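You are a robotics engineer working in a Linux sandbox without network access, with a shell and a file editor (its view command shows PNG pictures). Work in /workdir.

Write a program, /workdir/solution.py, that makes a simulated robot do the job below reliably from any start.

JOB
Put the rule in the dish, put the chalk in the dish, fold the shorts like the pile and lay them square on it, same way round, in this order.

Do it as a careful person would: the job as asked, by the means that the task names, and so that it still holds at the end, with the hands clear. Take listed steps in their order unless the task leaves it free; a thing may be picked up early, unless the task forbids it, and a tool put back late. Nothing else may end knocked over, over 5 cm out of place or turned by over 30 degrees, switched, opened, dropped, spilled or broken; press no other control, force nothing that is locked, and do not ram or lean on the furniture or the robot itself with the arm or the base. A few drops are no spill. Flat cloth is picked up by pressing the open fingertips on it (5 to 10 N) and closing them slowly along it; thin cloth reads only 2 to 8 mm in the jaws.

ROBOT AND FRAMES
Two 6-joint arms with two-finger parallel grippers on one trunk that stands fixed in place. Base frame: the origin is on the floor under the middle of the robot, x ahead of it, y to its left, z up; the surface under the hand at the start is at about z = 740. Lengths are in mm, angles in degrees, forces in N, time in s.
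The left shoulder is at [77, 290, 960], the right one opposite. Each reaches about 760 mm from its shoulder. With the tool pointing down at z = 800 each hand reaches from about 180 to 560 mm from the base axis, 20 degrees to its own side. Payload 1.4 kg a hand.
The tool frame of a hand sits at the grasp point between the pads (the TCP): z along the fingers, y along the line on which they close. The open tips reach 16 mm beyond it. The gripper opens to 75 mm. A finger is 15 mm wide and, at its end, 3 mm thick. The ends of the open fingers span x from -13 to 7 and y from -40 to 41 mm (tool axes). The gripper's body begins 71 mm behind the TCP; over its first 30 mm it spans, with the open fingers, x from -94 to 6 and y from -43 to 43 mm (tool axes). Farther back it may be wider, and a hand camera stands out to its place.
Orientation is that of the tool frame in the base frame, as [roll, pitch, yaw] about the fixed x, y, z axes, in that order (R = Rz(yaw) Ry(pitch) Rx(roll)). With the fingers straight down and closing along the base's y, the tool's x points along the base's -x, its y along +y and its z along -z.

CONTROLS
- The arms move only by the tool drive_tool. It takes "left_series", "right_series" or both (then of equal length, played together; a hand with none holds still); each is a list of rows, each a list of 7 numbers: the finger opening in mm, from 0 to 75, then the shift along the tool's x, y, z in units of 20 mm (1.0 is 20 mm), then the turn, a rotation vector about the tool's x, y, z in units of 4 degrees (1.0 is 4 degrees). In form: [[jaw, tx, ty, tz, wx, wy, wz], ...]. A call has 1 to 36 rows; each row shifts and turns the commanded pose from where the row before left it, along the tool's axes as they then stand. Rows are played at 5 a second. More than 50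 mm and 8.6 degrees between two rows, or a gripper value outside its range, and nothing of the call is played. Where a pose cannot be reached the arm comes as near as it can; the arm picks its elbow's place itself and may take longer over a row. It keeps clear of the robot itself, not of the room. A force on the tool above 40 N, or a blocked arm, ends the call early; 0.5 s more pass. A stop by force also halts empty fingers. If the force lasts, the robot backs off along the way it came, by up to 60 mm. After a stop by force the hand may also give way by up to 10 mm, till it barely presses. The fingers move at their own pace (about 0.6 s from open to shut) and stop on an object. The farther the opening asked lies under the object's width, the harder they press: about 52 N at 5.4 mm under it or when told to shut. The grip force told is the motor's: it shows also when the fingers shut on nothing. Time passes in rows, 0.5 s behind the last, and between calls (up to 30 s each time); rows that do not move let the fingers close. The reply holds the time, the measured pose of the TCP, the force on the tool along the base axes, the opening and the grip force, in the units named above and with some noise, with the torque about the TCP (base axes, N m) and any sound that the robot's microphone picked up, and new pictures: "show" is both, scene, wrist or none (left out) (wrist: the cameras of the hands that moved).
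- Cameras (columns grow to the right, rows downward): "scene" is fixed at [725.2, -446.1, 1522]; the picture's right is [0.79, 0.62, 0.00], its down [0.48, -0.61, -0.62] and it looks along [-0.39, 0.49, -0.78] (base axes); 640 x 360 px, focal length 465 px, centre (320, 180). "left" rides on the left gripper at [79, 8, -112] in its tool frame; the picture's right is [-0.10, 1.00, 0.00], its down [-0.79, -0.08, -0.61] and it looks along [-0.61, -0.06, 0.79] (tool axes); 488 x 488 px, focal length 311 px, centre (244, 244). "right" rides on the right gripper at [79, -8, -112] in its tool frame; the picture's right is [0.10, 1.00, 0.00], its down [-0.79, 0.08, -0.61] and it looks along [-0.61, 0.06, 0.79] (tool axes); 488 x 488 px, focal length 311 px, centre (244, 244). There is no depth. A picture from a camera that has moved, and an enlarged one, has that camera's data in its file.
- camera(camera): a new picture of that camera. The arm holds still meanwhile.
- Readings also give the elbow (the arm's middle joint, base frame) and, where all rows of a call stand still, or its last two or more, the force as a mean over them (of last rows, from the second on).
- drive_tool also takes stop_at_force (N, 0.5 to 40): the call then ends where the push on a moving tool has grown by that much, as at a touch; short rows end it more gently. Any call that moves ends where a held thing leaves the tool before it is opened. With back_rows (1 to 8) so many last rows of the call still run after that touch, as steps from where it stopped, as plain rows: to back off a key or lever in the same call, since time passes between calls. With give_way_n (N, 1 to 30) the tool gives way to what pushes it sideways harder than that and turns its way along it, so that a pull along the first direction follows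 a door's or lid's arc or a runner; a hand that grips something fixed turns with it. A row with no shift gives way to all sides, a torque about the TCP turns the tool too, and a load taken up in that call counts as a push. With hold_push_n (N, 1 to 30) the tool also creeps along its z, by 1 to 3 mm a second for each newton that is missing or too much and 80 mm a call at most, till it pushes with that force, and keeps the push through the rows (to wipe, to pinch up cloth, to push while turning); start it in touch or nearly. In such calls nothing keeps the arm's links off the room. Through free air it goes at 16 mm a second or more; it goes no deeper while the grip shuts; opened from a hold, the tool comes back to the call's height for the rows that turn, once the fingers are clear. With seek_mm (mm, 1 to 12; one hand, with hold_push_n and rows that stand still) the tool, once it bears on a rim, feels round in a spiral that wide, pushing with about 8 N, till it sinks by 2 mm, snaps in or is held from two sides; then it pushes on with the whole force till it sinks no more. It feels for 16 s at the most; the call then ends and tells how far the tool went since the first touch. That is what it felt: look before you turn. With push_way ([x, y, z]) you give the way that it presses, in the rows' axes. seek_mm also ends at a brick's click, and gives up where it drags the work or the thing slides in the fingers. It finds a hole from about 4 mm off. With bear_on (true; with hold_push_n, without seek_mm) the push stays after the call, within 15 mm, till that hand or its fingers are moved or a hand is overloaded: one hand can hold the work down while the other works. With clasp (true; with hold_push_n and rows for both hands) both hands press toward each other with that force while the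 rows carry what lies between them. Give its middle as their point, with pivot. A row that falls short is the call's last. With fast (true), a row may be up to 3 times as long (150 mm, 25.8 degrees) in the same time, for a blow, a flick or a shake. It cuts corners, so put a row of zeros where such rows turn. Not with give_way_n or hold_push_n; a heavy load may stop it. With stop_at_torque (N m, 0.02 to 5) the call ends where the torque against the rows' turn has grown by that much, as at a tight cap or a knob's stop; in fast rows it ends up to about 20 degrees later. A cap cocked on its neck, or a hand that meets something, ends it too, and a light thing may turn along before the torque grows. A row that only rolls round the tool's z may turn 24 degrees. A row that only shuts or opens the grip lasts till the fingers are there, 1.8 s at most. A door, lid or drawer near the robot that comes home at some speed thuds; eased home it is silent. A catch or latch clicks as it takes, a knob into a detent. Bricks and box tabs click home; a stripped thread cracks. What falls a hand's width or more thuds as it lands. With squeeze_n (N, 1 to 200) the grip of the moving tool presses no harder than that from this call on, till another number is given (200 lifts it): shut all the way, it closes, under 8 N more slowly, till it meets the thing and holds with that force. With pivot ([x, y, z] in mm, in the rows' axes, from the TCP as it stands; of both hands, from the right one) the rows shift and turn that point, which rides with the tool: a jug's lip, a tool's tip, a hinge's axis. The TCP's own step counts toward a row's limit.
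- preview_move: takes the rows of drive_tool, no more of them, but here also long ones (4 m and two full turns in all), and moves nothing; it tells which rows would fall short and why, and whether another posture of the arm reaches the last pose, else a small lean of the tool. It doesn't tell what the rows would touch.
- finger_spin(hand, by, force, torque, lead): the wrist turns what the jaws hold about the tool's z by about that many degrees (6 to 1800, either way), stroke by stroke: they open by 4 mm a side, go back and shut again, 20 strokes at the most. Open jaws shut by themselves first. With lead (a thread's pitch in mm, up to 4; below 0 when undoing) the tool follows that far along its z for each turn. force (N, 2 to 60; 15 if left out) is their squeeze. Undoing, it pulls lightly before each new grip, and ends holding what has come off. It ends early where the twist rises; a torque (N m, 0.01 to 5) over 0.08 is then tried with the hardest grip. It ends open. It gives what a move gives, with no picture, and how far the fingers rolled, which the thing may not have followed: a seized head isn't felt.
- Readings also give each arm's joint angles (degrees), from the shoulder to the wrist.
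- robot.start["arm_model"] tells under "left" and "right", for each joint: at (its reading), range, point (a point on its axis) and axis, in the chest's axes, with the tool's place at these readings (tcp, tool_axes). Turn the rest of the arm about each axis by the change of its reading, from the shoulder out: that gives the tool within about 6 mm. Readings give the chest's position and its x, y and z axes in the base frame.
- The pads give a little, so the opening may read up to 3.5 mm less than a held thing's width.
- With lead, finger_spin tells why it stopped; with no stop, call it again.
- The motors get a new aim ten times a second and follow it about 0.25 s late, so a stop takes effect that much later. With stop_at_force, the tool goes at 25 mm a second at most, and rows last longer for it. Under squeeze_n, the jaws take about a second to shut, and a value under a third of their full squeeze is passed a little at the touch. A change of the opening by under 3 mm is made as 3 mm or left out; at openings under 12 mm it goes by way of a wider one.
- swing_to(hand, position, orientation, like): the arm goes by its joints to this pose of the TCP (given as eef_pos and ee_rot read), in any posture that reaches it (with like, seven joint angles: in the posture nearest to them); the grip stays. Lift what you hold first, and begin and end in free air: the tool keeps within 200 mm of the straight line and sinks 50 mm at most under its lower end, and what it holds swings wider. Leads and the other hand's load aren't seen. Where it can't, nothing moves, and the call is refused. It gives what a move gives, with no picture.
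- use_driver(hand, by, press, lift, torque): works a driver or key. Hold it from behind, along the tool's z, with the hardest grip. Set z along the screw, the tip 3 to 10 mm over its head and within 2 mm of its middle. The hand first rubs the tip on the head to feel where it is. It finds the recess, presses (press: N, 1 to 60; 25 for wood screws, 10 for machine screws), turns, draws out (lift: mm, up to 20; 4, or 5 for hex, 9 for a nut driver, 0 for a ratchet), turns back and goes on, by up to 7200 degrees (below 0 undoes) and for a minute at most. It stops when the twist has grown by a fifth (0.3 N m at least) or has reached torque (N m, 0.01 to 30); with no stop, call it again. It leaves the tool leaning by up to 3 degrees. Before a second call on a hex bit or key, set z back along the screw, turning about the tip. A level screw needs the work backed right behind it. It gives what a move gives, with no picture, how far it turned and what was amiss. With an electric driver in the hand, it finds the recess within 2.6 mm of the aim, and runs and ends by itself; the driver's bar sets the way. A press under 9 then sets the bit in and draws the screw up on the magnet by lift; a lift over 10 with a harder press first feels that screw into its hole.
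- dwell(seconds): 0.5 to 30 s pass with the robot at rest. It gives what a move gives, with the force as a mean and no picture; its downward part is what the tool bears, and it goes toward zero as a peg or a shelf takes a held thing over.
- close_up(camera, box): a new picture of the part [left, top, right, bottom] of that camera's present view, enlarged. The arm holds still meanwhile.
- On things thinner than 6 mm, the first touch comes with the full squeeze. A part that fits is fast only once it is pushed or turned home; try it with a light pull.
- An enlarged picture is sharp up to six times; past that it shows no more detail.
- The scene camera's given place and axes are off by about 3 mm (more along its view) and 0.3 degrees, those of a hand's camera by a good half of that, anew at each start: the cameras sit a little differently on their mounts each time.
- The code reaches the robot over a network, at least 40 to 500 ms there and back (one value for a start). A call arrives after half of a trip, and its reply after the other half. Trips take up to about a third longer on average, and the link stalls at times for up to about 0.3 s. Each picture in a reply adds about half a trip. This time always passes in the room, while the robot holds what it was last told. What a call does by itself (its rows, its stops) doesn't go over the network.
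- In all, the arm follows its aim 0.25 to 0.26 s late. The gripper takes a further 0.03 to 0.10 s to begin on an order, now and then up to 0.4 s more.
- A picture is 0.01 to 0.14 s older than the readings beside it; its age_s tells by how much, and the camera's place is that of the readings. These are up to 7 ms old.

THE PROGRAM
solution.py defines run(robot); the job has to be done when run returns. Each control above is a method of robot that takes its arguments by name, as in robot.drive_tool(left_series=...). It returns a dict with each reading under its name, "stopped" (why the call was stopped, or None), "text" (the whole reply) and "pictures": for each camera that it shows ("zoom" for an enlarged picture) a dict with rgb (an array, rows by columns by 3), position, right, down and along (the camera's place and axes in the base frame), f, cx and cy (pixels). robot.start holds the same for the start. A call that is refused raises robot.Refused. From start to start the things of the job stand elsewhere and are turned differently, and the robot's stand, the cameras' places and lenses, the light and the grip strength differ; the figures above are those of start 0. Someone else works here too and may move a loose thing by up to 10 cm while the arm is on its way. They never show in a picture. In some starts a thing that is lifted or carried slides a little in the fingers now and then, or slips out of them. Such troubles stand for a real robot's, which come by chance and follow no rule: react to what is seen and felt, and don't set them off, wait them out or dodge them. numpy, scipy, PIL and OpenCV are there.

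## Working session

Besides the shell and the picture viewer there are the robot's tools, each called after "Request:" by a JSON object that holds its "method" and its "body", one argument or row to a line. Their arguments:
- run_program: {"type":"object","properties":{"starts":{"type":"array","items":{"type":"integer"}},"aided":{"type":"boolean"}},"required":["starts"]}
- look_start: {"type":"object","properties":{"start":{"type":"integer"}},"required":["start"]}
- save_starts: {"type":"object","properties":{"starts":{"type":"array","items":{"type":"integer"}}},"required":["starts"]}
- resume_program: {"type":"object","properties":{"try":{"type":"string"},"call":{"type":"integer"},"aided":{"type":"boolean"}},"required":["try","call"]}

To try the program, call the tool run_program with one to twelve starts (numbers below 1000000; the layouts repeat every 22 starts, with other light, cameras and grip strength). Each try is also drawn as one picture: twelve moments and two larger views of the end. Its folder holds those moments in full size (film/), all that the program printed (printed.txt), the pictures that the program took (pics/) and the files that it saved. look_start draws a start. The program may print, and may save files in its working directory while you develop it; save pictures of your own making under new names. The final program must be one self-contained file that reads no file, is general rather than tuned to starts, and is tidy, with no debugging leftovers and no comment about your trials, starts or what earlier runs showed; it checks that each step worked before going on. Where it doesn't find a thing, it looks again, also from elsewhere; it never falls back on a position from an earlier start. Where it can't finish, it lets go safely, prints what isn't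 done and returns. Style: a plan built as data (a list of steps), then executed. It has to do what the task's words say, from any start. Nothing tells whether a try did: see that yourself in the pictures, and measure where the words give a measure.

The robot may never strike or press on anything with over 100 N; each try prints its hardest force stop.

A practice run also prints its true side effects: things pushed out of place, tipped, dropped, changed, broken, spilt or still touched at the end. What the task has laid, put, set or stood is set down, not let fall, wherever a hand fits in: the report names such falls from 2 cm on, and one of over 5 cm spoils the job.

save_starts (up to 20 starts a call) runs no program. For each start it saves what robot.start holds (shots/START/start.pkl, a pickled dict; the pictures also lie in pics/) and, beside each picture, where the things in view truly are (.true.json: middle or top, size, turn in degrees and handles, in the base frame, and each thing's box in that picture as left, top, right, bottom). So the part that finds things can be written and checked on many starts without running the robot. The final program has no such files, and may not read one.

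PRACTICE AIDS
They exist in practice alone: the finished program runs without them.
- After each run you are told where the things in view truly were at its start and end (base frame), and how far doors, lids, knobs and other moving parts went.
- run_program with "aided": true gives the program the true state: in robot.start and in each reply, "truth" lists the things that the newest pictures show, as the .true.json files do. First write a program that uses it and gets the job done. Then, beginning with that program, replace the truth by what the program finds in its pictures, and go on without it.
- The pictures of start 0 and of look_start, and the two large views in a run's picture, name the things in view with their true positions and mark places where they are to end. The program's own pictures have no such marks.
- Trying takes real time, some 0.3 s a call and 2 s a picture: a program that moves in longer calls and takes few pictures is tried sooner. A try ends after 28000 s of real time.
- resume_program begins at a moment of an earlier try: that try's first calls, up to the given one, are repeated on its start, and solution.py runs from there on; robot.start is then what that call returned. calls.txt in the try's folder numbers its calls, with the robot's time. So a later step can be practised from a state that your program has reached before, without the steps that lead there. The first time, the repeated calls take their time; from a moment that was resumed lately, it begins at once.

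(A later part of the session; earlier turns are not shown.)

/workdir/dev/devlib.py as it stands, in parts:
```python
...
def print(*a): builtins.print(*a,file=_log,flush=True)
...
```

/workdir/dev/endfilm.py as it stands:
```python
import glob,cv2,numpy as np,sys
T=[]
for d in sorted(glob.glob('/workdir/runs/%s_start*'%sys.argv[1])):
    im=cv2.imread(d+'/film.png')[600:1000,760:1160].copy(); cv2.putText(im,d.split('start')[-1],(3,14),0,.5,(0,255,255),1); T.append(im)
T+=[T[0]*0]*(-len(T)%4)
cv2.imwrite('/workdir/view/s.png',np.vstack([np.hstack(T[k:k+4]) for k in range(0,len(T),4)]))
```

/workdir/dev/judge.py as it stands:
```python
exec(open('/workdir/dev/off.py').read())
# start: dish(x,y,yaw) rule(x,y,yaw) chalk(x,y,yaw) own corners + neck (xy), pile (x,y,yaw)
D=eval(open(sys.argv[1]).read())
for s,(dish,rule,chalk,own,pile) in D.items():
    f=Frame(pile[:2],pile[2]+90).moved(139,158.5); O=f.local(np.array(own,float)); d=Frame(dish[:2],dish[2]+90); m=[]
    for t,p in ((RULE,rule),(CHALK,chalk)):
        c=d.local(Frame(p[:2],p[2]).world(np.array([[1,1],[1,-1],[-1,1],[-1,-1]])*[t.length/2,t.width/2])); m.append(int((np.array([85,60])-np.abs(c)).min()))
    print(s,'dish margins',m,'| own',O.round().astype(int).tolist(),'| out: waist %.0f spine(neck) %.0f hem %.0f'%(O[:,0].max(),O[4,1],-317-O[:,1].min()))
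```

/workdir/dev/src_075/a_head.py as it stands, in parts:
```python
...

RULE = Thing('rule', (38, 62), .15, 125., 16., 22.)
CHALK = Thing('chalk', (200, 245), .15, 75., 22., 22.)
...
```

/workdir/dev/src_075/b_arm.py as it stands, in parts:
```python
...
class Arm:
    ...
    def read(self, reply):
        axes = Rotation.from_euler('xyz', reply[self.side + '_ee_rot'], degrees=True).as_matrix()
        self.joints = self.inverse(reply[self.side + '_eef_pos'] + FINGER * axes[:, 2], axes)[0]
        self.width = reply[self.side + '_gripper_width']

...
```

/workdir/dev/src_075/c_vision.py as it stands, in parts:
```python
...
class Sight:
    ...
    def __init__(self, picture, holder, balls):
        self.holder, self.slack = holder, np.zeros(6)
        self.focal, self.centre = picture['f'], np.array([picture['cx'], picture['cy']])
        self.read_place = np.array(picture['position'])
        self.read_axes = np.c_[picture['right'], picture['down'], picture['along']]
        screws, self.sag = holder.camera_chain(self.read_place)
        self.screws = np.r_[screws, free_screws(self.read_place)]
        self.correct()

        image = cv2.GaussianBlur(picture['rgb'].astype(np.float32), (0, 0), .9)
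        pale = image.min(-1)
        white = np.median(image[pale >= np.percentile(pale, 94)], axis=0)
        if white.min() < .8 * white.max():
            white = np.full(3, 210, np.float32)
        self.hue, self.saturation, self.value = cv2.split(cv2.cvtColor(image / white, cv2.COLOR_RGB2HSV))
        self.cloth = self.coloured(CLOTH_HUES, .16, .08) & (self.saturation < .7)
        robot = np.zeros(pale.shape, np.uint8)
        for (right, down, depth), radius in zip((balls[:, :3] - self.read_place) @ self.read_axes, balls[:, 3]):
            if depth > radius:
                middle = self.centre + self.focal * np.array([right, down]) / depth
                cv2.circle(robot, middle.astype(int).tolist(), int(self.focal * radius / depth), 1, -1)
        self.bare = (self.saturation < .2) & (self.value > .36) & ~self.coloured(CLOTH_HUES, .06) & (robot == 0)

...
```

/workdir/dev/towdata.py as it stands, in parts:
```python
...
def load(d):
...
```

```bash
cd /workdir && python3 - <<'E'
p='src/c_vision.py'; s=open(p).read()
s=s.replace("""        if white.min() < .8 * white.max():
""","""        if white.min() < .66 * white.max():      # more than a colour cast: no table is in view
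""")
open(p,'w').write(s)
E
cat > dev/t97.py <<'E'
import cv2,glob,numpy as np,pickle,os,sys
from multiprocessing import Pool
cv2.setNumThreads(1)
def one(x):
    rgb=cv2.imread(x)[...,::-1].astype(np.float32)
    image=cv2.GaussianBlur(rgb,(0,0),.9); pale=image.min(-1)
    white=np.median(image[pale>=np.percentile(pale,94)],axis=0)
    h,s,v=cv2.split(cv2.cvtColor(image/white,cv2.COLOR_RGB2HSV)); out={}
    for name,m,least in (('rule',(h>33)&(h<62)&(s>.55)&(v>.3),3000),('dish',(h<36)&(s>.55)&(v>.3),5000),('chalk',(h>180)&(h<270)&(s>.35)&(v>.12),1500),('cloth',(h>55)&(h<140)&(s>.14)&(v>.1),20000),('table',(v>.55)&(s<.3),20000)):
        m=cv2.erode(m.astype(np.uint8),np.ones((5,5)))>0
        if m.sum()>least: out[name]=np.array([np.percentile(c[m],[5,25,50,75,95]) for c in (h,s,v)])
    return x,out
D=[d for d in sorted(glob.glob('runs/0[5-7]*_start*')) if len(glob.glob(d+'/pics/*.png'))>40]
D=list({d.split('start')[1]:d for d in D}.values())
F=sum([sorted(glob.glob(d+'/pics/*.png')) for d in D],[]); F=[f for f in F if 'zoom' not in f and (int(f.split('/')[-1][:3])<125 or hash(f)%3==0)]; print(len(D),len(F))
with Pool(2) as p: R=p.map(one,F,50)
pickle.dump(R,open('/tmp/hues.pkl','wb'))
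np.set_printoptions(precision=2,suppress=True,linewidth=200)
for name in ('rule','dish','chalk','cloth','table'):
    A=np.array([o[name] for _,o in R if name in o]); X=[x for x,o in R if name in o]; print(name,len(A))
    for c,cn in enumerate('hsv'):
        print('  ',cn,'p5',np.percentile(A[:,c,0],[0,1,50]),'p25',np.percentile(A[:,c,1],[0,1,50]),'p50',np.percentile(A[:,c,2],[0,1,50,99,100]),'p95',np.percentile(A[:,c,4],[50,99,100]),X[A[:,c,2].argmin()],X[A[:,c,2].argmax()])
E
time python3 dev/t97.py
```

```text
150 8017
rule 582
   h p5 [34.49 35.21 42.75] p25 [37.04 38.56 47.21] p50 [39.92 41.88 50.4  56.43 59.7 ] p95 [52.   59.99 61.54] runs/067_start455/pics/071_left.png runs/067_start448/pics/103_left.png
   s p5 [0.57 0.58 0.63] p25 [0.59 0.63 0.72] p50 [0.61 0.66 0.76 0.88 0.89] p95 [0.89 0.96 0.97] runs/073_start488/pics/108_left.png runs/056_start7/pics/071_left.png
   v p5 [0.34 0.35 0.51] p25 [0.37 0.42 0.85] p50 [0.45 0.49 1.   1.15 1.22] p95 [1.06 1.22 1.3 ] runs/073_start487/pics/019_left.png runs/066_start386/pics/075_left.png
dish 2496
   h p5 [ 8.05 11.33 18.31] p25 [12.1  17.37 19.78] p50 [15.26 18.59 20.73 26.68 28.88] p95 [23.93 31.14 34.49] runs/062_start351/pics/014_left.png runs/058_start314/pics/067_left.png
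   s p5 [0.55 0.56 0.64] p25 [0.56 0.57 0.67] p50 [0.57 0.59 0.7  0.85 0.94] p95 [0.9  0.97 0.98] runs/067_start455/pics/079_left.png runs/062_start351/pics/014_left.png
   v p5 [0.32 0.34 0.43] p25 [0.35 0.41 0.61] p50 [0.4  0.49 0.75 1.   1.04] p95 [0.93 1.07 1.12] runs/069_start399/pics/014_left.png runs/070_start418/pics/067_left.png
chalk 686
   h p5 [211.2  215.51 221.92] p25 [213.16 217.21 222.42] p50 [214.67 218.3  222.91 225.18 231.01] p95 [224.75 231.71 232.89] runs/054_start21/pics/140_right.png runs/055_start40/pics/102_left.png
   s p5 [0.36 0.36 0.7 ] p25 [0.36 0.37 0.72] p50 [0.37 0.38 0.74 0.86 0.92] p95 [0.83 0.93 0.94] runs/066_start391/pics/242_left.png runs/055_start40/pics/102_left.png
   v p5 [0.13 0.13 0.25] p25 [0.13 0.16 0.44] p50 [0.14 0.19 0.7  0.99 1.04] p95 [0.85 1.04 1.1 ] runs/054_start21/pics/140_right.png runs/057_start212/pics/198_left.png
cloth 6351
   h p5 [55.88 64.87 78.67] p25 [56.73 67.04 80.36] p50 [ 57.39  68.21  81.41  93.9  100.97] p95 [ 83.85  97.25 104.75] runs/073_start484/pics/032_right.png runs/073_start491/pics/014_left.png
   s p5 [0.15 0.15 0.25] p25 [0.16 0.18 0.28] p50 [0.18 0.2  0.29 0.35 0.55] p95 [0.33 0.47 0.7 ] runs/069_start410/pics/014_left.png runs/056_start56/pics/189_left.png
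   v p5 [0.11 0.16 0.38] p25 [0.12 0.27 0.46] p50 [0.15 0.33 0.51 0.64 0.72] p95 [0.59 0.73 1.04] runs/056_start56/pics/189_left.png runs/069_start405/pics/032_right.png
table 8014
   h p5 [ 1.07  5.04 18.85] p25 [ 4.26 15.76 32.96] p50 [  9.21  23.19  44.77 238.11 317.05] p95 [283.68 353.24 358.43] runs/067_start455/pics/250_left.png runs/070_start414/pics/195_right.png
   s p5 [0. 0. 0.] p25 [0.   0.   0.01] p50 [0.   0.01 0.02 0.22 0.28] p95 [0.17 0.29 0.3 ] runs/058_start313/pics/181_right.png runs/054_start19/pics/038_right.png
   v p5 [0.56 0.56 0.6 ] p25 [0.58 0.59 0.76] p50 [0.6  0.65 0.89 0.98 1.  ] p95 [1.01 1.09 1.24] runs/067_start458/pics/036_right.png runs/076_start512/pics/036_right.png
real	1m56.035s
user	3m18.716s
sys	0m29.457s
```

```bash
cd /workdir && cat > dev/j076.txt <<'E'
{508:((293,205,-95),(290,183,-5),(295,229,-4),[[544,-862],[561,-891],[615,-764],[598,-777],[588,-589]],(474,-754,-83)),
510:((315,178,-119),(305,157,151),(331,200,-29),[[476,-924],[479,-955],[566,-829],[553,-837],[571,-645]],(429,-788,-95)),
511:((287,146,-92),(283,123,-2),(289,171,178),[[571,-924],[580,-952],[634,-825],[625,-827],[610,-639]],(495,-812,-82)),
512:((286,237,-90),(290,215,-179),(289,260,180),[[495,-863],[494,-900],[582,-788],[572,-778],[598,-597]],(446,-730,-95)),
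513:((242,111,-93),(253,90,-3),(276,141,-2),[[514,-955],[531,-953],[595,-823],[589,-854],[574,-658]],(457,-823,-87)),
514:((354,227,-69),(361,207,20),(348,250,21),[[508,-877],[523,-915],[593,-795],[576,-777],[580,-598]],(456,-749,-89)),
515:((298,225,-97),(296,200,174),(297,248,172),[[581,-863],[594,-886],[647,-750],[635,-776],[620,-581]],(497,-740,-84)),
516:((304,177,-68),(311,159,22),(298,202,22),[[584,-909],[601,-912],[654,-784],[652,-803],[625,-610]],(522,-780,-82)),
517:((268,128,-81),(275,107,8),(267,155,-172),[[448,-925],[457,-962],[521,-838],[513,-846],[507,-654]],(383,-818,-83)),
518:((257,96,-90),(274,73,0),(275,122,1),[[456,-968],[473,-977],[549,-874],[538,-891],[589,-705]],(425,-818,-108)),
519:((379,224,-97),(377,202,-7),(386,247,173),[[523,-869],[541,-897],[617,-767],[604,-743],[600,-570]],(471,-730,-91))}
E
python3 dev/judge.py dev/j076.txt; python3 dev/judge.py dev/j069.txt; python3 dev/endfilm.py 076
```

```text
508 dish margins [21, 24] | own [[-83, -274], [-69, -305], [0, -186], [-19, -196], [-6, -9]] | out: waist -0 spine(neck) -9 hem -12
510 dish margins [21, 22] | own [[-80, -290], [-75, -321], [1, -187], [-11, -197], [-10, -4]] | out: waist 1 spine(neck) -4 hem 4
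511 dish margins [19, 23] | own [[-79, -280], [-74, -309], [-3, -191], [-12, -191], [-1, -3]] | out: waist -1 spine(neck) -3 hem -8
512 dish margins [18, 26] | own [[-79, -287], [-76, -324], [2, -204], [-9, -195], [1, -13]] | out: waist 2 spine(neck) -13 hem 7
513 dish margins [10, 14] | own [[-89, -293], [-72, -292], [-1, -166], [-9, -196], [-14, 0]] | out: waist -1 spine(neck) 0 hem -24
514 dish margins [21, 25] | own [[-89, -287], [-75, -326], [-3, -207], [-20, -189], [-12, -10]] | out: waist -3 spine(neck) -10 hem 9
515 dish margins [21, 25] | own [[-68, -290], [-58, -314], [9, -184], [-6, -209], [0, -13]] | out: waist 9 spine(neck) -13 hem -3
516 dish margins [22, 23] | own [[-96, -295], [-79, -300], [-9, -181], [-13, -199], [-13, -4]] | out: waist -9 spine(neck) -4 hem -17
517 dish margins [18, 21] | own [[-88, -273], [-83, -310], [-4, -195], [-13, -202], [4, -11]] | out: waist 4 spine(neck) -11 hem -7
518 dish margins [5, 22] | own [[-63, -292], [-44, -295], [-4, -173], [-9, -193], [-18, 0]] | out: waist -4 spine(neck) -0 hem -22
519 dish margins [21, 25] | own [[-85, -297], [-66, -324], [8, -193], [-6, -169], [-13, 4]] | out: waist 8 spine(neck) 4 hem 7
398 dish margins [22, 23] | own [[-78, -293], [-73, -319], [1, -210], [-10, -207], [4, -19]] | out: waist 4 spine(neck) -19 hem 2
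399 dish margins [21, 20] | own [[-78, -283], [-59, -294], [-6, -191], [-19, -200], [-5, -12]] | out: waist -5 spine(neck) -12 hem -23
400 dish margins [22, 25] | own [[-65, -281], [-60, -309], [0, -201], [-7, -201], [1, -12]] | out: waist 1 spine(neck) -12 hem -8
401 dish margins [21, 23] | own [[-83, -277], [-77, -308], [-2, -194], [-16, -200], [2, -10]] | out: waist 2 spine(neck) -10 hem -9
402 dish margins [21, 25] | own [[-96, -303], [-81, -327], [-7, -202], [-9, -195], [-14, -7]] | out: waist -7 spine(neck) -7 hem 10
403 dish margins [12, 16] | own [[-95, -309], [-79, -312], [1, -183], [-7, -192], [-5, 3]] | out: waist 1 spine(neck) 3 hem -5
404 dish margins [21, 28] | own [[-77, -279], [-71, -319], [-5, -204], [-13, -188], [-8, -6]] | out: waist -5 spine(neck) -6 hem 2
405 dish margins [21, 26] | own [[-90, -303], [-75, -321], [2, -195], [-5, -205], [-3, -11]] | out: waist 2 spine(neck) -11 hem 4
406 dish margins [22, 21] | own [[-91, -290], [-74, -299], [-3, -163], [-13, -184], [-22, 11]] | out: waist -3 spine(neck) 11 hem -18
407 dish margins [20, 19] | own [[-95, -298], [-84, -326], [5, -206], [-1, -209], [14, -15]] | out: waist 14 spine(neck) -15 hem 9
408 dish margins [8, 22] | own [[-95, -289], [-83, -327], [-8, -201], [-16, -192], [-20, -5]] | out: waist -8 spine(neck) -5 hem 10
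410 dish margins [9, 25] | own [[-82, -269], [-73, -306], [0, -184], [-11, -189], [-11, 5]] | out: waist -0 spine(neck) 5 hem -11
```

View /workdir/view/s.png

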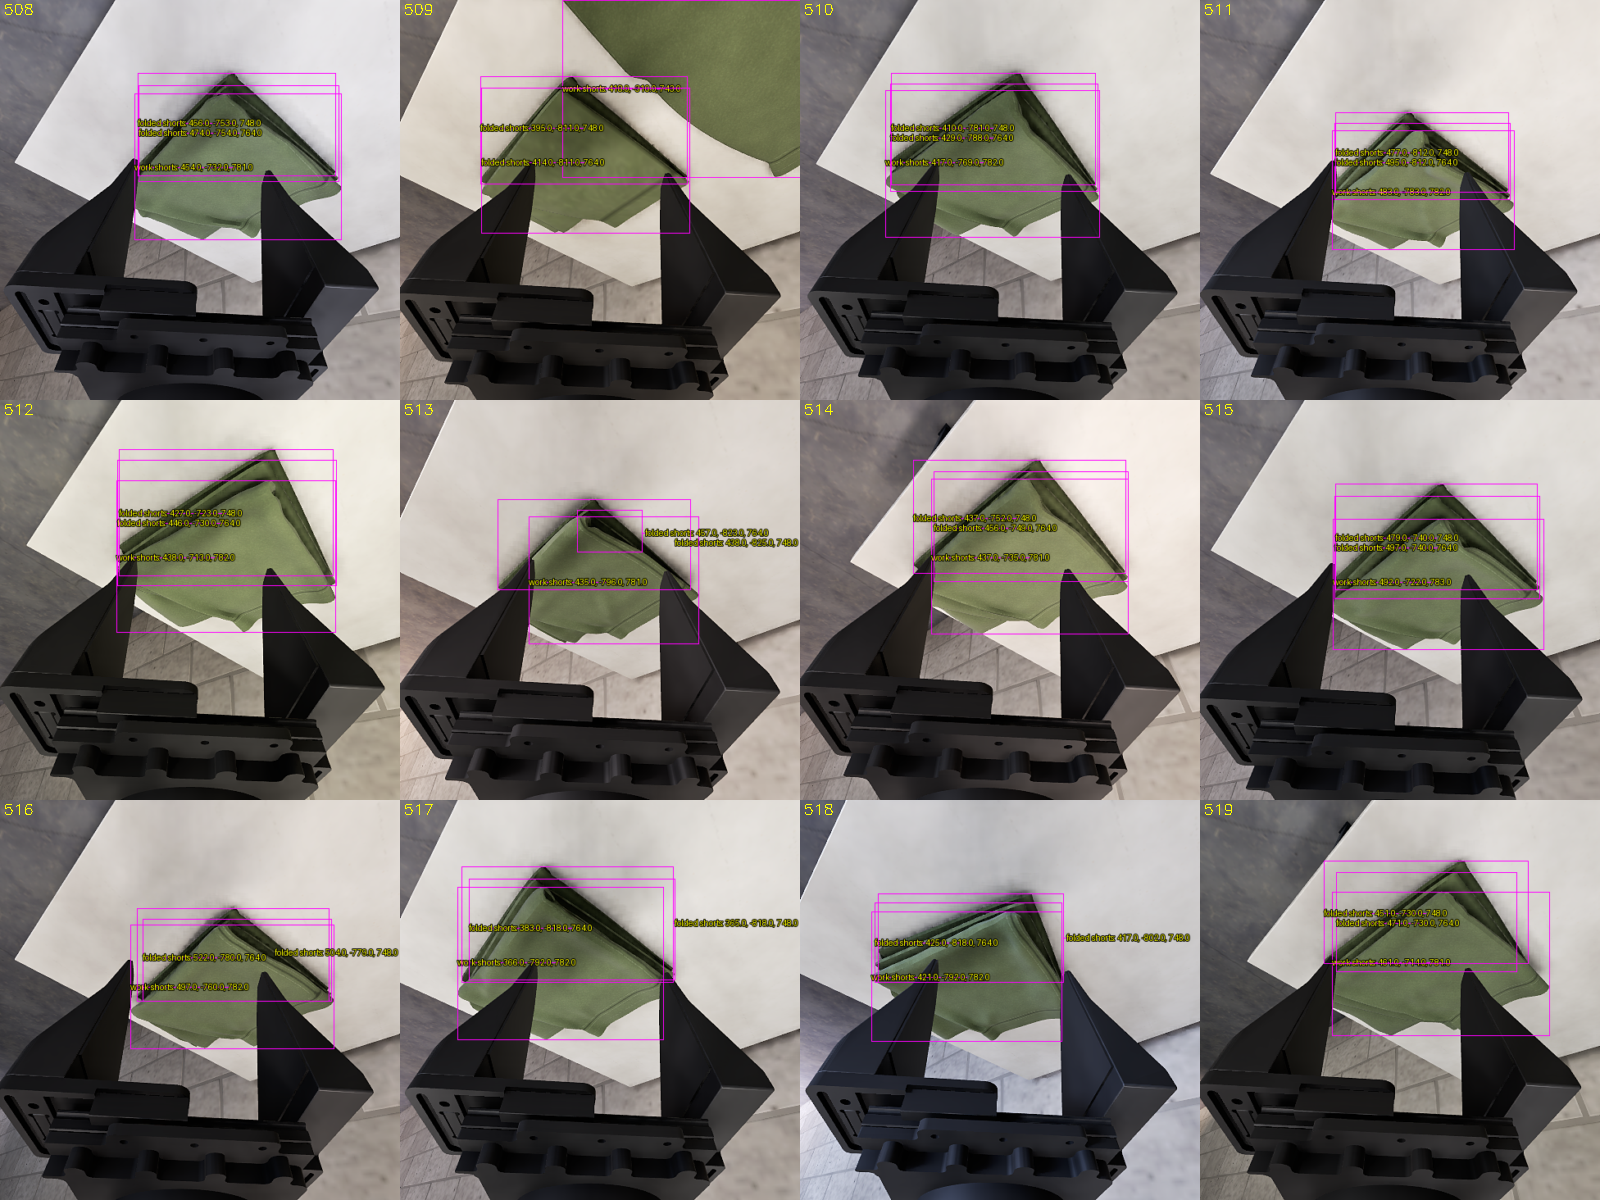

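```bash
cd /workdir && python3 - <<'E'
import cv2,glob,numpy as np,pickle
R=pickle.load(open('/tmp/hues.pkl','rb'))
ru=sorted((o['rule'][0,1],x) for x,o in R if 'rule' in o)[:10]
di=sorted((o['dish'][0,4],x) for x,o in R if 'dish' in o)[::-1][:10]
T=[]
for hv,x in ru+di:
    rgb=cv2.imread(x)[...,::-1].astype(np.float32)
    image=cv2.GaussianBlur(rgb,(0,0),.9); pale=image.min(-1)
    white=np.median(image[pale>=np.percentile(pale,94)],axis=0)
    h,s,v=cv2.split(cv2.cvtColor(image/white,cv2.COLOR_RGB2HSV))
    im=cv2.imread(x); m=(s>.42)&(v>.15)
    im[m&(h>=35.5)&(h<38)]=(255,0,255); im[m&(h>=33)&(h<35.5)]=(255,255,0)
    im=cv2.resize(im,(320,320),interpolation=cv2.INTER_AREA); cv2.putText(im,x[5:].replace('_start',':').replace('/pics',''),(3,14),0,.45,(0,255,255),1); T.append(im); print(x,round(float(hv),1),white.round())
cv2.imwrite('view/t.png',np.vstack([np.hstack(T[k:k+5]) for k in range(0,20,5)]))
E
```

```text
runs/075_start497/pics/114_left.png 37.0 [209. 201. 198.]
runs/066_start387/pics/112_left.png 37.6 [244. 237. 225.]
runs/054_start20/pics/192_left.png 38.0 [227. 231. 233.]
runs/067_start455/pics/071_left.png 38.3 [255. 255. 254.]
runs/057_start211/pics/114_left.png 38.5 [253. 244. 235.]
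runs/070_start409/pics/115_left.png 38.5 [217. 219. 210.]
runs/056_start43/pics/184_left.png 38.6 [214. 214. 204.]
runs/050_start15/pics/170_left.png 39.3 [203. 202. 203.]
runs/050_start15/pics/112_left.png 39.8 [186. 184. 185.]
runs/075_start500/pics/110_left.png 39.9 [209. 213. 213.]
runs/066_start387/pics/003_left.png 34.5 [254. 254. 251.]
runs/058_start310/pics/170_left.png 33.6 [200. 192. 192.]
runs/056_start43/pics/184_left.png 33.5 [214. 214. 204.]
runs/070_start409/pics/115_left.png 33.4 [217. 219. 210.]
runs/058_start318/pics/167_left.png 33.1 [190. 189. 183.]
runs/067_start455/pics/186_left.png 32.9 [239. 224. 216.]
runs/069_start404/pics/000_left.png 32.9 [252. 249. 245.]
runs/070_start419/pics/168_left.png 32.8 [196. 196. 185.]
runs/067_start455/pics/126_left.png 32.6 [254. 239. 231.]
runs/056_start60/pics/117_left.png 32.5 [232. 229. 224.]
```

View /workdir/view/t.png

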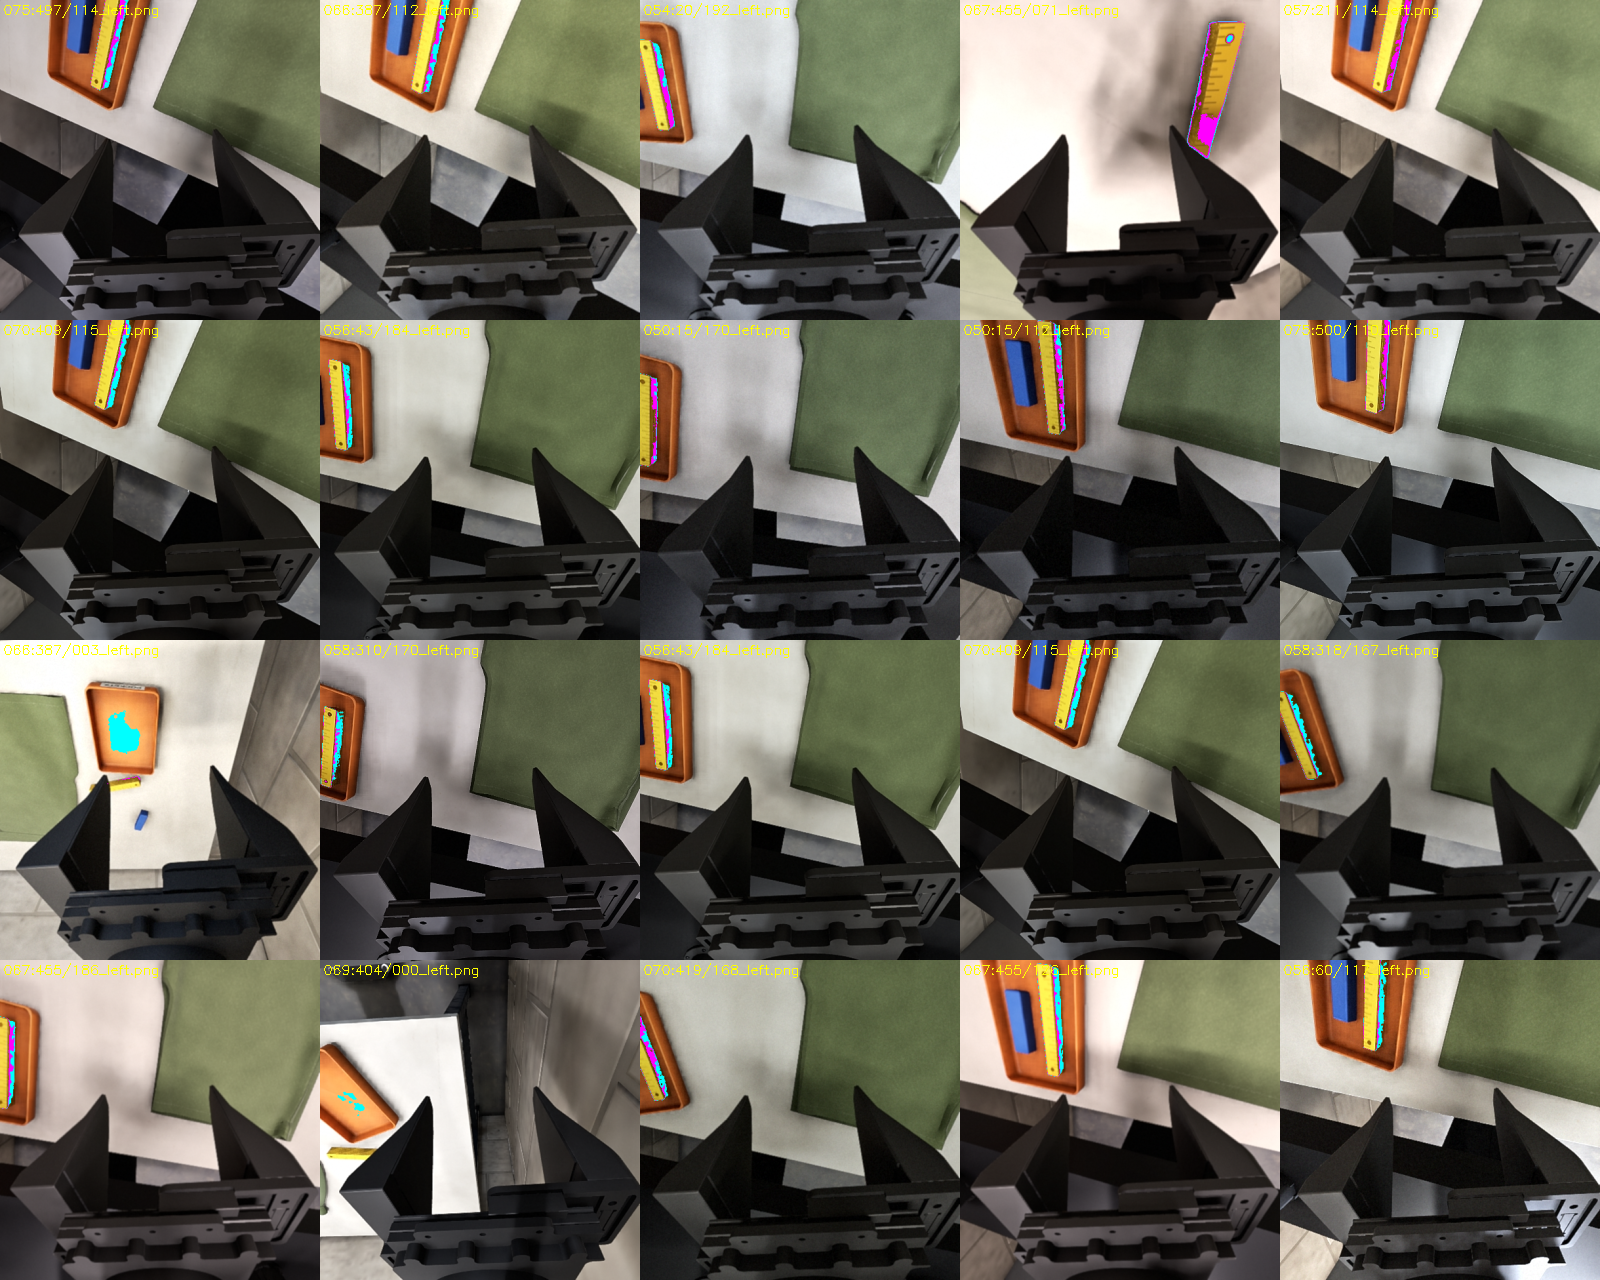

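```bash
cd /workdir && sed -i "s/RULE = Thing('rule', (38, 62)/RULE = Thing('rule', (37, 62)/" src/a_head.py && cat src/*.py > solution.py && python3 -m py_compile solution.py && diff <(cat dev/src_075/*.py) solution.py; awk 'length>120' solution.py; md5sum solution.py; rm -rf dev/src_077; cp -r src dev/src_077
```

```text
26c26
< RULE = Thing('rule', (38, 62), .15, 125., 16., 22.)
---
> RULE = Thing('rule', (37, 62), .15, 125., 16., 22.)
341c341
<         if white.min() < .8 * white.max():
---
>         if white.min() < .66 * white.max():      # more than a colour cast: no table is in view
20299f5d6edee0902133b08afcd2f6a8  solution.py
```

Request:
{"method": "run_program", "body": {
  "starts": [509,520,521,522,523,524,525,526,527,528,529,530]
}}

```text
start 509: the program ran to its end; ended at 428 s after 227 calls; force stops 0; side effects: none; picture: runs/077_start509/film.png
truly, at the start (base frame, mm): rule middle [464.0, 37.0, 751.0], turned 145.0 degrees; crew dish top [281.0, 158.0, 744.0], turned -112.0 degrees; chalk middle [546.0, 201.0, 751.0], turned -170.0 degrees; work shorts middle [418.0, -310.0, 743.0], its own corners (two of the hem, then the upper outer ends) [[209.0, 27.0, 746.0], [153.0, -605.0, 746.0], [641.0, -529.0, 747.0], [675.0, -137.0, 751.0]], the middle of its top edge [659.0, -331.0, 742.0], 100% lying open; dish middle [281.0, 158.0, 754.0], turned -112.0 degrees
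truly, at the end (base frame, mm): rule middle [275.0, 135.0, 755.0], turned 157.0 degrees; crew dish top [281.0, 158.0, 744.0], turned -112.0 degrees; chalk middle [290.0, 181.0, 755.0], turned 158.0 degrees; work shorts middle [394.0, -794.0, 782.0], its own corners (two of the hem, then the upper outer ends) [[473.0, -939.0, 773.0], [487.0, -956.0, 778.0], [551.0, -829.0, 774.0], [543.0, -855.0, 787.0]], the middle of its top edge [535.0, -660.0, 791.0], 30% lying open; dish middle [281.0, 158.0, 754.0], turned -112.0 degrees; folded shorts middle [414.0, -811.0, 764.0], turned -84.0 degrees; folded shorts middle [395.0, -811.0, 748.0], turned -87.0 degrees
The job is done.

start 520: the program ran to its end; ended at 476 s after 252 calls; force stops 0; side effects: none; picture: runs/077_start520/film.png
truly, at the start (base frame, mm): rule middle [547.0, 47.0, 751.0], turned -101.0 degrees; crew dish top [254.0, 108.0, 744.0], turned -85.0 degrees; chalk middle [479.0, 40.0, 751.0], turned -127.0 degrees; work shorts middle [418.0, -310.0, 743.0], its own corners (two of the hem, then the upper outer ends) [[209.0, 27.0, 746.0], [153.0, -605.0, 746.0], [641.0, -528.0, 747.0], [675.0, -137.0, 751.0]], the middle of its top edge [659.0, -331.0, 742.0], 100% lying open; dish middle [254.0, 108.0, 754.0], turned -85.0 degrees
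truly, at the end (base frame, mm): rule middle [265.0, 87.0, 755.0], turned -174.0 degrees; crew dish top [254.0, 108.0, 744.0], turned -85.0 degrees; chalk middle [261.0, 134.0, 755.0], turned -174.0 degrees; work shorts middle [432.0, -797.0, 782.0], its own corners (two of the hem, then the upper outer ends) [[501.0, -949.0, 773.0], [502.0, -976.0, 780.0], [582.0, -856.0, 775.0], [565.0, -869.0, 793.0]], the middle of its top edge [584.0, -676.0, 791.0], 30% lying open; dish middle [254.0, 108.0, 754.0], turned -85.0 degrees; folded shorts middle [449.0, -824.0, 764.0], turned -95.0 degrees; folded shorts middle [429.0, -818.0, 748.0], turned -98.0 degrees
The job is done.

start 521: the program ran to its end; ended at 399 s after 232 calls; force stops 0; side effects: none; picture: runs/077_start521/film.png
truly, at the start (base frame, mm): rule middle [545.0, 255.0, 751.0], turned 124.0 degrees; crew dish top [301.0, 183.0, 744.0], turned -90.0 degrees; chalk middle [520.0, 63.0, 751.0], turned -24.0 degrees; work shorts middle [468.0, -260.0, 743.0], its own corners (two of the hem, then the upper outer ends) [[259.0, 77.0, 746.0], [203.0, -555.0, 746.0], [691.0, -479.0, 747.0], [725.0, -87.0, 751.0]], the middle of its top edge [709.0, -281.0, 742.0], 100% lying open; dish middle [301.0, 183.0, 754.0], turned -90.0 degrees
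truly, at the end (base frame, mm): rule middle [300.0, 161.0, 755.0], turned -180.0 degrees; crew dish top [301.0, 183.0, 744.0], turned -90.0 degrees; chalk middle [306.0, 205.0, 755.0], turned 0.0 degrees; work shorts middle [418.0, -779.0, 782.0], its own corners (two of the hem, then the upper outer ends) [[490.0, -931.0, 773.0], [504.0, -949.0, 778.0], [577.0, -818.0, 774.0], [562.0, -851.0, 784.0]], the middle of its top edge [565.0, -658.0, 791.0], 31% lying open; dish middle [301.0, 183.0, 754.0], turned -90.0 degrees; folded shorts middle [430.0, -796.0, 764.0], turned -89.0 degrees; folded shorts middle [410.0, -799.0, 748.0], turned -91.0 degrees
The job is done.

start 522: the program ran to its end; ended at 389 s after 228 calls; force stops 0; side effects: none; picture: runs/077_start522/film.png
truly, at the start (base frame, mm): rule middle [488.0, 181.0, 751.0], turned 59.0 degrees; crew dish top [339.0, 175.0, 744.0], turned -100.0 degrees; chalk middle [604.0, 141.0, 751.0], turned 16.0 degrees; work shorts middle [468.0, -260.0, 743.0], its own corners (two of the hem, then the upper outer ends) [[259.0, 77.0, 746.0], [203.0, -555.0, 746.0], [691.0, -479.0, 747.0], [725.0, -87.0, 751.0]], the middle of its top edge [709.0, -281.0, 742.0], 100% lying open; dish middle [339.0, 175.0, 754.0], turned -100.0 degrees
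truly, at the end (base frame, mm): rule middle [334.0, 153.0, 755.0], turned -9.0 degrees; crew dish top [339.0, 174.0, 744.0], turned -100.0 degrees; chalk middle [348.0, 198.0, 755.0], turned -9.0 degrees; work shorts middle [451.0, -755.0, 782.0], its own corners (two of the hem, then the upper outer ends) [[515.0, -905.0, 773.0], [524.0, -933.0, 774.0], [596.0, -829.0, 774.0], [582.0, -834.0, 796.0]], the middle of its top edge [615.0, -647.0, 791.0], 31% lying open; dish middle [339.0, 174.0, 754.0], turned -100.0 degrees; folded shorts middle [456.0, -772.0, 764.0], turned -96.0 degrees; folded shorts middle [438.0, -764.0, 748.0], turned -99.0 degrees
The job is done.

start 523: the program ran to its end; ended at 477 s after 235 calls; force stops 0; side effects: none; picture: runs/077_start523/film.png
truly, at the start (base frame, mm): rule middle [414.0, 109.0, 751.0], turned -93.0 degrees; crew dish top [276.0, 115.0, 744.0], turned -97.0 degrees; chalk middle [483.0, 79.0, 751.0], turned -121.0 degrees; work shorts middle [418.0, -310.0, 743.0], its own corners (two of the hem, then the upper outer ends) [[209.0, 27.0, 746.0], [153.0, -605.0, 746.0], [641.0, -529.0, 747.0], [675.0, -137.0, 751.0]], the middle of its top edge [659.0, -331.0, 742.0], 100% lying open; dish middle [276.0, 115.0, 754.0], turned -97.0 degrees
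truly, at the end (base frame, mm): rule middle [277.0, 93.0, 755.0], turned -7.0 degrees; crew dish top [276.0, 115.0, 744.0], turned -97.0 degrees; chalk middle [278.0, 138.0, 755.0], turned 173.0 degrees; work shorts middle [344.0, -788.0, 782.0], its own corners (two of the hem, then the upper outer ends) [[407.0, -935.0, 773.0], [407.0, -971.0, 767.0], [488.0, -860.0, 775.0], [482.0, -859.0, 796.0]], the middle of its top edge [505.0, -669.0, 787.0], 31% lying open; folded shorts middle [353.0, -804.0, 764.0], turned -93.0 degrees; folded shorts middle [333.0, -800.0, 748.0], turned -96.0 degrees; dish middle [276.0, 115.0, 754.0], turned -97.0 degrees
The job is done.

start 524: the program ran to its end; ended at 546 s after 272 calls; force stops 0; side effects: none; picture: runs/077_start524/film.png
truly, at the start (base frame, mm): rule middle [530.0, 338.0, 751.0], turned 17.0 degrees; crew dish top [345.0, 335.0, 744.0], turned -91.0 degrees; chalk middle [656.0, 228.0, 751.0], turned -162.0 degrees; work shorts middle [518.0, -110.0, 743.0], its own corners (two of the hem, then the upper outer ends) [[309.0, 227.0, 746.0], [253.0, -405.0, 746.0], [741.0, -329.0, 747.0], [775.0, 63.0, 751.0]], the middle of its top edge [759.0, -131.0, 742.0], 100% lying open; dish middle [345.0, 335.0, 754.0], turned -91.0 degrees
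truly, at the end (base frame, mm): rule middle [342.0, 313.0, 755.0], turned 0.0 degrees; crew dish top [347.0, 332.0, 744.0], turned -91.0 degrees; chalk middle [343.0, 358.0, 755.0], turned -180.0 degrees; work shorts middle [477.0, -583.0, 782.0], its own corners (two of the hem, then the upper outer ends) [[528.0, -736.0, 773.0], [536.0, -766.0, 770.0], [623.0, -657.0, 776.0], [611.0, -658.0, 794.0]], the middle of its top edge [642.0, -469.0, 789.0], 31% lying open; dish middle [347.0, 332.0, 754.0], turned -91.0 degrees; folded shorts middle [489.0, -598.0, 764.0], turned -97.0 degrees; folded shorts middle [472.0, -589.0, 748.0], turned -100.0 degrees
The job is done.

start 525: the program ran to its end; ended at 398 s after 234 calls; force stops 0; side effects: none; picture: runs/077_start525/film.png
truly, at the start (base frame, mm): rule middle [486.0, 111.0, 751.0], turned -120.0 degrees; crew dish top [245.0, 120.0, 744.0], turned -95.0 degrees; chalk middle [622.0, 16.0, 751.0], turned 125.0 degrees; work shorts middle [418.0, -310.0, 743.0], its own corners (two of the hem, then the upper outer ends) [[209.0, 27.0, 746.0], [153.0, -605.0, 746.0], [641.0, -529.0, 747.0], [675.0, -137.0, 751.0]], the middle of its top edge [659.0, -331.0, 742.0], 100% lying open; dish middle [245.0, 120.0, 754.0], turned -95.0 degrees
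truly, at the end (base frame, mm): rule middle [256.0, 99.0, 755.0], turned 176.0 degrees; crew dish top [245.0, 120.0, 744.0], turned -95.0 degrees; chalk middle [270.0, 141.0, 755.0], turned 174.0 degrees; work shorts middle [377.0, -788.0, 782.0], its own corners (two of the hem, then the upper outer ends) [[438.0, -948.0, 773.0], [454.0, -959.0, 782.0], [529.0, -843.0, 774.0], [522.0, -858.0, 793.0]], the middle of its top edge [533.0, -664.0, 790.0], 31% lying open; dish middle [245.0, 120.0, 754.0], turned -95.0 degrees; folded shorts middle [392.0, -803.0, 764.0], turned -88.0 degrees; folded shorts middle [373.0, -806.0, 748.0], turned -91.0 degrees
The job is done.

start 526: the program ran to its end; ended at 423 s after 222 calls; force stops 0; side effects: none; picture: runs/077_start526/film.png
truly, at the start (base frame, mm): rule middle [494.0, 129.0, 751.0], turned -135.0 degrees; crew dish top [318.0, 181.0, 744.0], turned -79.0 degrees; chalk middle [597.0, 140.0, 751.0], turned -81.0 degrees; work shorts middle [468.0, -260.0, 743.0], its own corners (two of the hem, then the upper outer ends) [[259.0, 77.0, 746.0], [203.0, -555.0, 746.0], [691.0, -479.0, 747.0], [725.0, -87.0, 751.0]], the middle of its top edge [709.0, -281.0, 742.0], 100% lying open; dish middle [318.0, 181.0, 754.0], turned -79.0 degrees
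truly, at the end (base frame, mm): rule middle [321.0, 159.0, 755.0], turned -168.0 degrees; crew dish top [318.0, 181.0, 744.0], turned -79.0 degrees; chalk middle [314.0, 204.0, 755.0], turned -168.0 degrees; work shorts middle [396.0, -771.0, 782.0], its own corners (two of the hem, then the upper outer ends) [[482.0, -920.0, 773.0], [497.0, -935.0, 770.0], [545.0, -824.0, 775.0], [538.0, -830.0, 796.0]], the middle of its top edge [540.0, -640.0, 791.0], 30% lying open; dish middle [318.0, 181.0, 754.0], turned -79.0 degrees; folded shorts middle [409.0, -797.0, 764.0], turned -88.0 degrees; folded shorts middle [390.0, -800.0, 748.0], turned -91.0 degrees
The job is done.

start 527: the program ran to its end; ended at 392 s after 221 calls; force stops 0; side effects: none; picture: runs/077_start527/film.png
truly, at the start (base frame, mm): rule middle [522.0, 95.0, 751.0], turned 63.0 degrees; crew dish top [313.0, 167.0, 744.0], turned -86.0 degrees; chalk middle [537.0, 212.0, 751.0], turned -61.0 degrees; work shorts middle [468.0, -260.0, 743.0], its own corners (two of the hem, then the upper outer ends) [[259.0, 77.0, 746.0], [203.0, -555.0, 746.0], [691.0, -479.0, 747.0], [725.0, -87.0, 751.0]], the middle of its top edge [709.0, -281.0, 742.0], 100% lying open; dish middle [313.0, 167.0, 754.0], turned -86.0 degrees
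truly, at the end (base frame, mm): rule middle [311.0, 146.0, 755.0], turned 4.0 degrees; crew dish top [313.0, 167.0, 744.0], turned -86.0 degrees; chalk middle [313.0, 189.0, 755.0], turned 4.0 degrees; work shorts middle [442.0, -769.0, 782.0], its own corners (two of the hem, then the upper outer ends) [[515.0, -921.0, 773.0], [531.0, -940.0, 786.0], [599.0, -815.0, 775.0], [588.0, -824.0, 794.0]], the middle of its top edge [587.0, -631.0, 789.0], 30% lying open; dish middle [313.0, 167.0, 754.0], turned -86.0 degrees; folded shorts middle [460.0, -787.0, 764.0], turned -85.0 degrees; folded shorts middle [442.0, -787.0, 748.0], turned -88.0 degrees
The job is done.

start 528: the program ran to its end; ended at 415 s after 250 calls; force stops 0; side effects: none; picture: runs/077_start528/film.png
truly, at the start (base frame, mm): rule middle [520.0, 260.0, 751.0], turned 97.0 degrees; crew dish top [310.0, 161.0, 744.0], turned -105.0 degrees; chalk middle [643.0, 186.0, 751.0], turned -4.0 degrees; work shorts middle [468.0, -260.0, 743.0], its own corners (two of the hem, then the upper outer ends) [[259.0, 77.0, 746.0], [203.0, -555.0, 746.0], [691.0, -478.0, 747.0], [725.0, -87.0, 751.0]], the middle of its top edge [709.0, -281.0, 742.0], 100% lying open; dish middle [310.0, 161.0, 754.0], turned -105.0 degrees
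truly, at the end (base frame, mm): rule middle [303.0, 138.0, 755.0], turned 164.0 degrees; crew dish top [311.0, 161.0, 744.0], turned -105.0 degrees; chalk middle [317.0, 184.0, 755.0], turned -15.0 degrees; work shorts middle [385.0, -760.0, 782.0], its own corners (two of the hem, then the upper outer ends) [[461.0, -910.0, 773.0], [468.0, -933.0, 778.0], [539.0, -806.0, 773.0], [526.0, -818.0, 792.0]], the middle of its top edge [527.0, -623.0, 791.0], 30% lying open; dish middle [311.0, 161.0, 754.0], turned -105.0 degrees; folded shorts middle [391.0, -780.0, 764.0], turned -86.0 degrees; folded shorts middle [373.0, -780.0, 748.0], turned -88.0 degrees
The job is done.

start 529: the program ran to its end; ended at 421 s after 226 calls; force stops 0; side effects: none; picture: runs/077_start529/film.png
truly, at the start (base frame, mm): rule middle [445.0, 168.0, 751.0], turned -75.0 degrees; crew dish top [302.0, 200.0, 744.0], turned -68.0 degrees; chalk middle [596.0, 211.0, 751.0], turned 155.0 degrees; work shorts middle [468.0, -260.0, 743.0], its own corners (two of the hem, then the upper outer ends) [[259.0, 77.0, 746.0], [203.0, -555.0, 746.0], [691.0, -479.0, 747.0], [725.0, -87.0, 751.0]], the middle of its top edge [709.0, -281.0, 742.0], 100% lying open; dish middle [302.0, 200.0, 754.0], turned -68.0 degrees
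truly, at the end (base frame, mm): rule middle [306.0, 177.0, 755.0], turned 22.0 degrees; crew dish top [302.0, 200.0, 744.0], turned -68.0 degrees; chalk middle [293.0, 223.0, 755.0], turned -158.0 degrees; work shorts middle [438.0, -725.0, 782.0], its own corners (two of the hem, then the upper outer ends) [[512.0, -877.0, 773.0], [523.0, -895.0, 780.0], [589.0, -786.0, 777.0], [576.0, -787.0, 797.0]], the middle of its top edge [588.0, -596.0, 788.0], 31% lying open; dish middle [302.0, 200.0, 754.0], turned -68.0 degrees; folded shorts middle [454.0, -746.0, 764.0], turned -94.0 degrees; folded shorts middle [433.0, -741.0, 748.0], turned -96.0 degrees
The job is done.

start 530: the program ran to its end; ended at 438 s after 198 calls; force stops 0; side effects: none; picture: runs/077_start530/film.png
truly, at the start (base frame, mm): rule middle [495.0, 193.0, 751.0], turned -60.0 degrees; crew dish top [293.0, 205.0, 744.0], turned -95.0 degrees; chalk middle [626.0, 181.0, 751.0], turned 99.0 degrees; work shorts middle [468.0, -260.0, 743.0], its own corners (two of the hem, then the upper outer ends) [[259.0, 77.0, 746.0], [203.0, -555.0, 746.0], [691.0, -479.0, 747.0], [725.0, -87.0, 751.0]], the middle of its top edge [709.0, -281.0, 742.0], 100% lying open; dish middle [293.0, 205.0, 754.0], turned -95.0 degrees
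truly, at the end (base frame, mm): rule middle [227.0, 194.0, 755.0], turned 3.0 degrees; crew dish top [222.0, 215.0, 744.0], turned -87.0 degrees; chalk middle [257.0, 250.0, 755.0], turned 3.0 degrees; work shorts middle [489.0, -174.0, 746.0], its own corners (two of the hem, then the upper outer ends) [[254.0, -317.0, 768.0], [245.0, -342.0, 743.0], [728.0, -243.0, 745.0], [708.0, -237.0, 761.0]], the middle of its top edge [736.0, -53.0, 751.0], 51% lying open; dish middle [222.0, 215.0, 754.0], turned -87.0 degrees; folded shorts middle [474.0, -753.0, 764.0], turned -83.0 degrees; folded shorts middle [456.0, -753.0, 748.0], turned -86.0 degrees
Stopped, because the pile is not to be seen. Not done: measure the pile; make way for the tow; fold the shorts across; check that fold; lay the shorts on the pile; check the pile; check the dish.
```

```bash
cd /workdir && python3 - <<'E'
import cv2,glob,numpy as np
f=sorted(glob.glob('/workdir/runs/077_start530/pics/*_right.png'))[-6:]
T=[]
for x in f:
    im=cv2.imread(x); 
    rgb=im[...,::-1].astype(np.float32)
    image=cv2.GaussianBlur(rgb,(0,0),.9); pale=image.min(-1)
    white=np.median(image[pale>=np.percentile(pale,94)],axis=0)
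    h,s,v=cv2.split(cv2.cvtColor(image/white,cv2.COLOR_RGB2HSV)); m=(h>45)&(h<150)&(s>.08)
    print(x,white.round(),m.sum(),[np.percentile(c[m],[10,50,90]).round(2).tolist() for c in (h,s,v)] if m.any() else '')
    cv2.putText(im,x.split('/')[-1],(3,14),0,.5,(0,255,255),1); T.append(im)
cv2.imwrite('/workdir/view/t.png',np.vstack([np.hstack(T[:3]),np.hstack(T[3:])]))
E
tail -14 runs/077_start530/calls.txt
```

```text
/workdir/runs/077_start530/pics/216_right.png [255. 221. 185.] 65816 [[47.6, 49.24, 50.03], [0.35, 0.36, 0.38], [0.45, 0.6, 0.64]]
/workdir/runs/077_start530/pics/218_right.png [255. 226. 189.] 65255 [[45.93, 46.64, 47.23], [0.36, 0.37, 0.39], [0.5, 0.61, 0.66]]
/workdir/runs/077_start530/pics/227_right.png [255. 231. 193.] 18997 [[45.13, 45.74, 46.78], [0.39, 0.41, 0.43], [0.4, 0.46, 0.56]]
/workdir/runs/077_start530/pics/229_right.png [255. 240. 202.] 0 
/workdir/runs/077_start530/pics/231_right.png [255. 228. 191.] 44126 [[45.35, 46.3, 47.25], [0.38, 0.39, 0.42], [0.41, 0.56, 0.6]]
/workdir/runs/077_start530/pics/233_right.png [255. 228. 191.] 16225 [[45.23, 46.11, 47.56], [0.37, 0.38, 0.41], [0.39, 0.56, 0.64]]
185 411.6 s drive_tool
186 416.9 s drive_tool
187 417.2 s camera
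188 419.4 s drive_tool
189 419.7 s camera
190 425.3 s drive_tool
191 429.5 s drive_tool
192 429.8 s camera
193 431.8 s drive_tool
194 432.1 s camera
195 434.2 s drive_tool
196 434.4 s camera
197 437.4 s drive_tool
198 437.7 s camera
```

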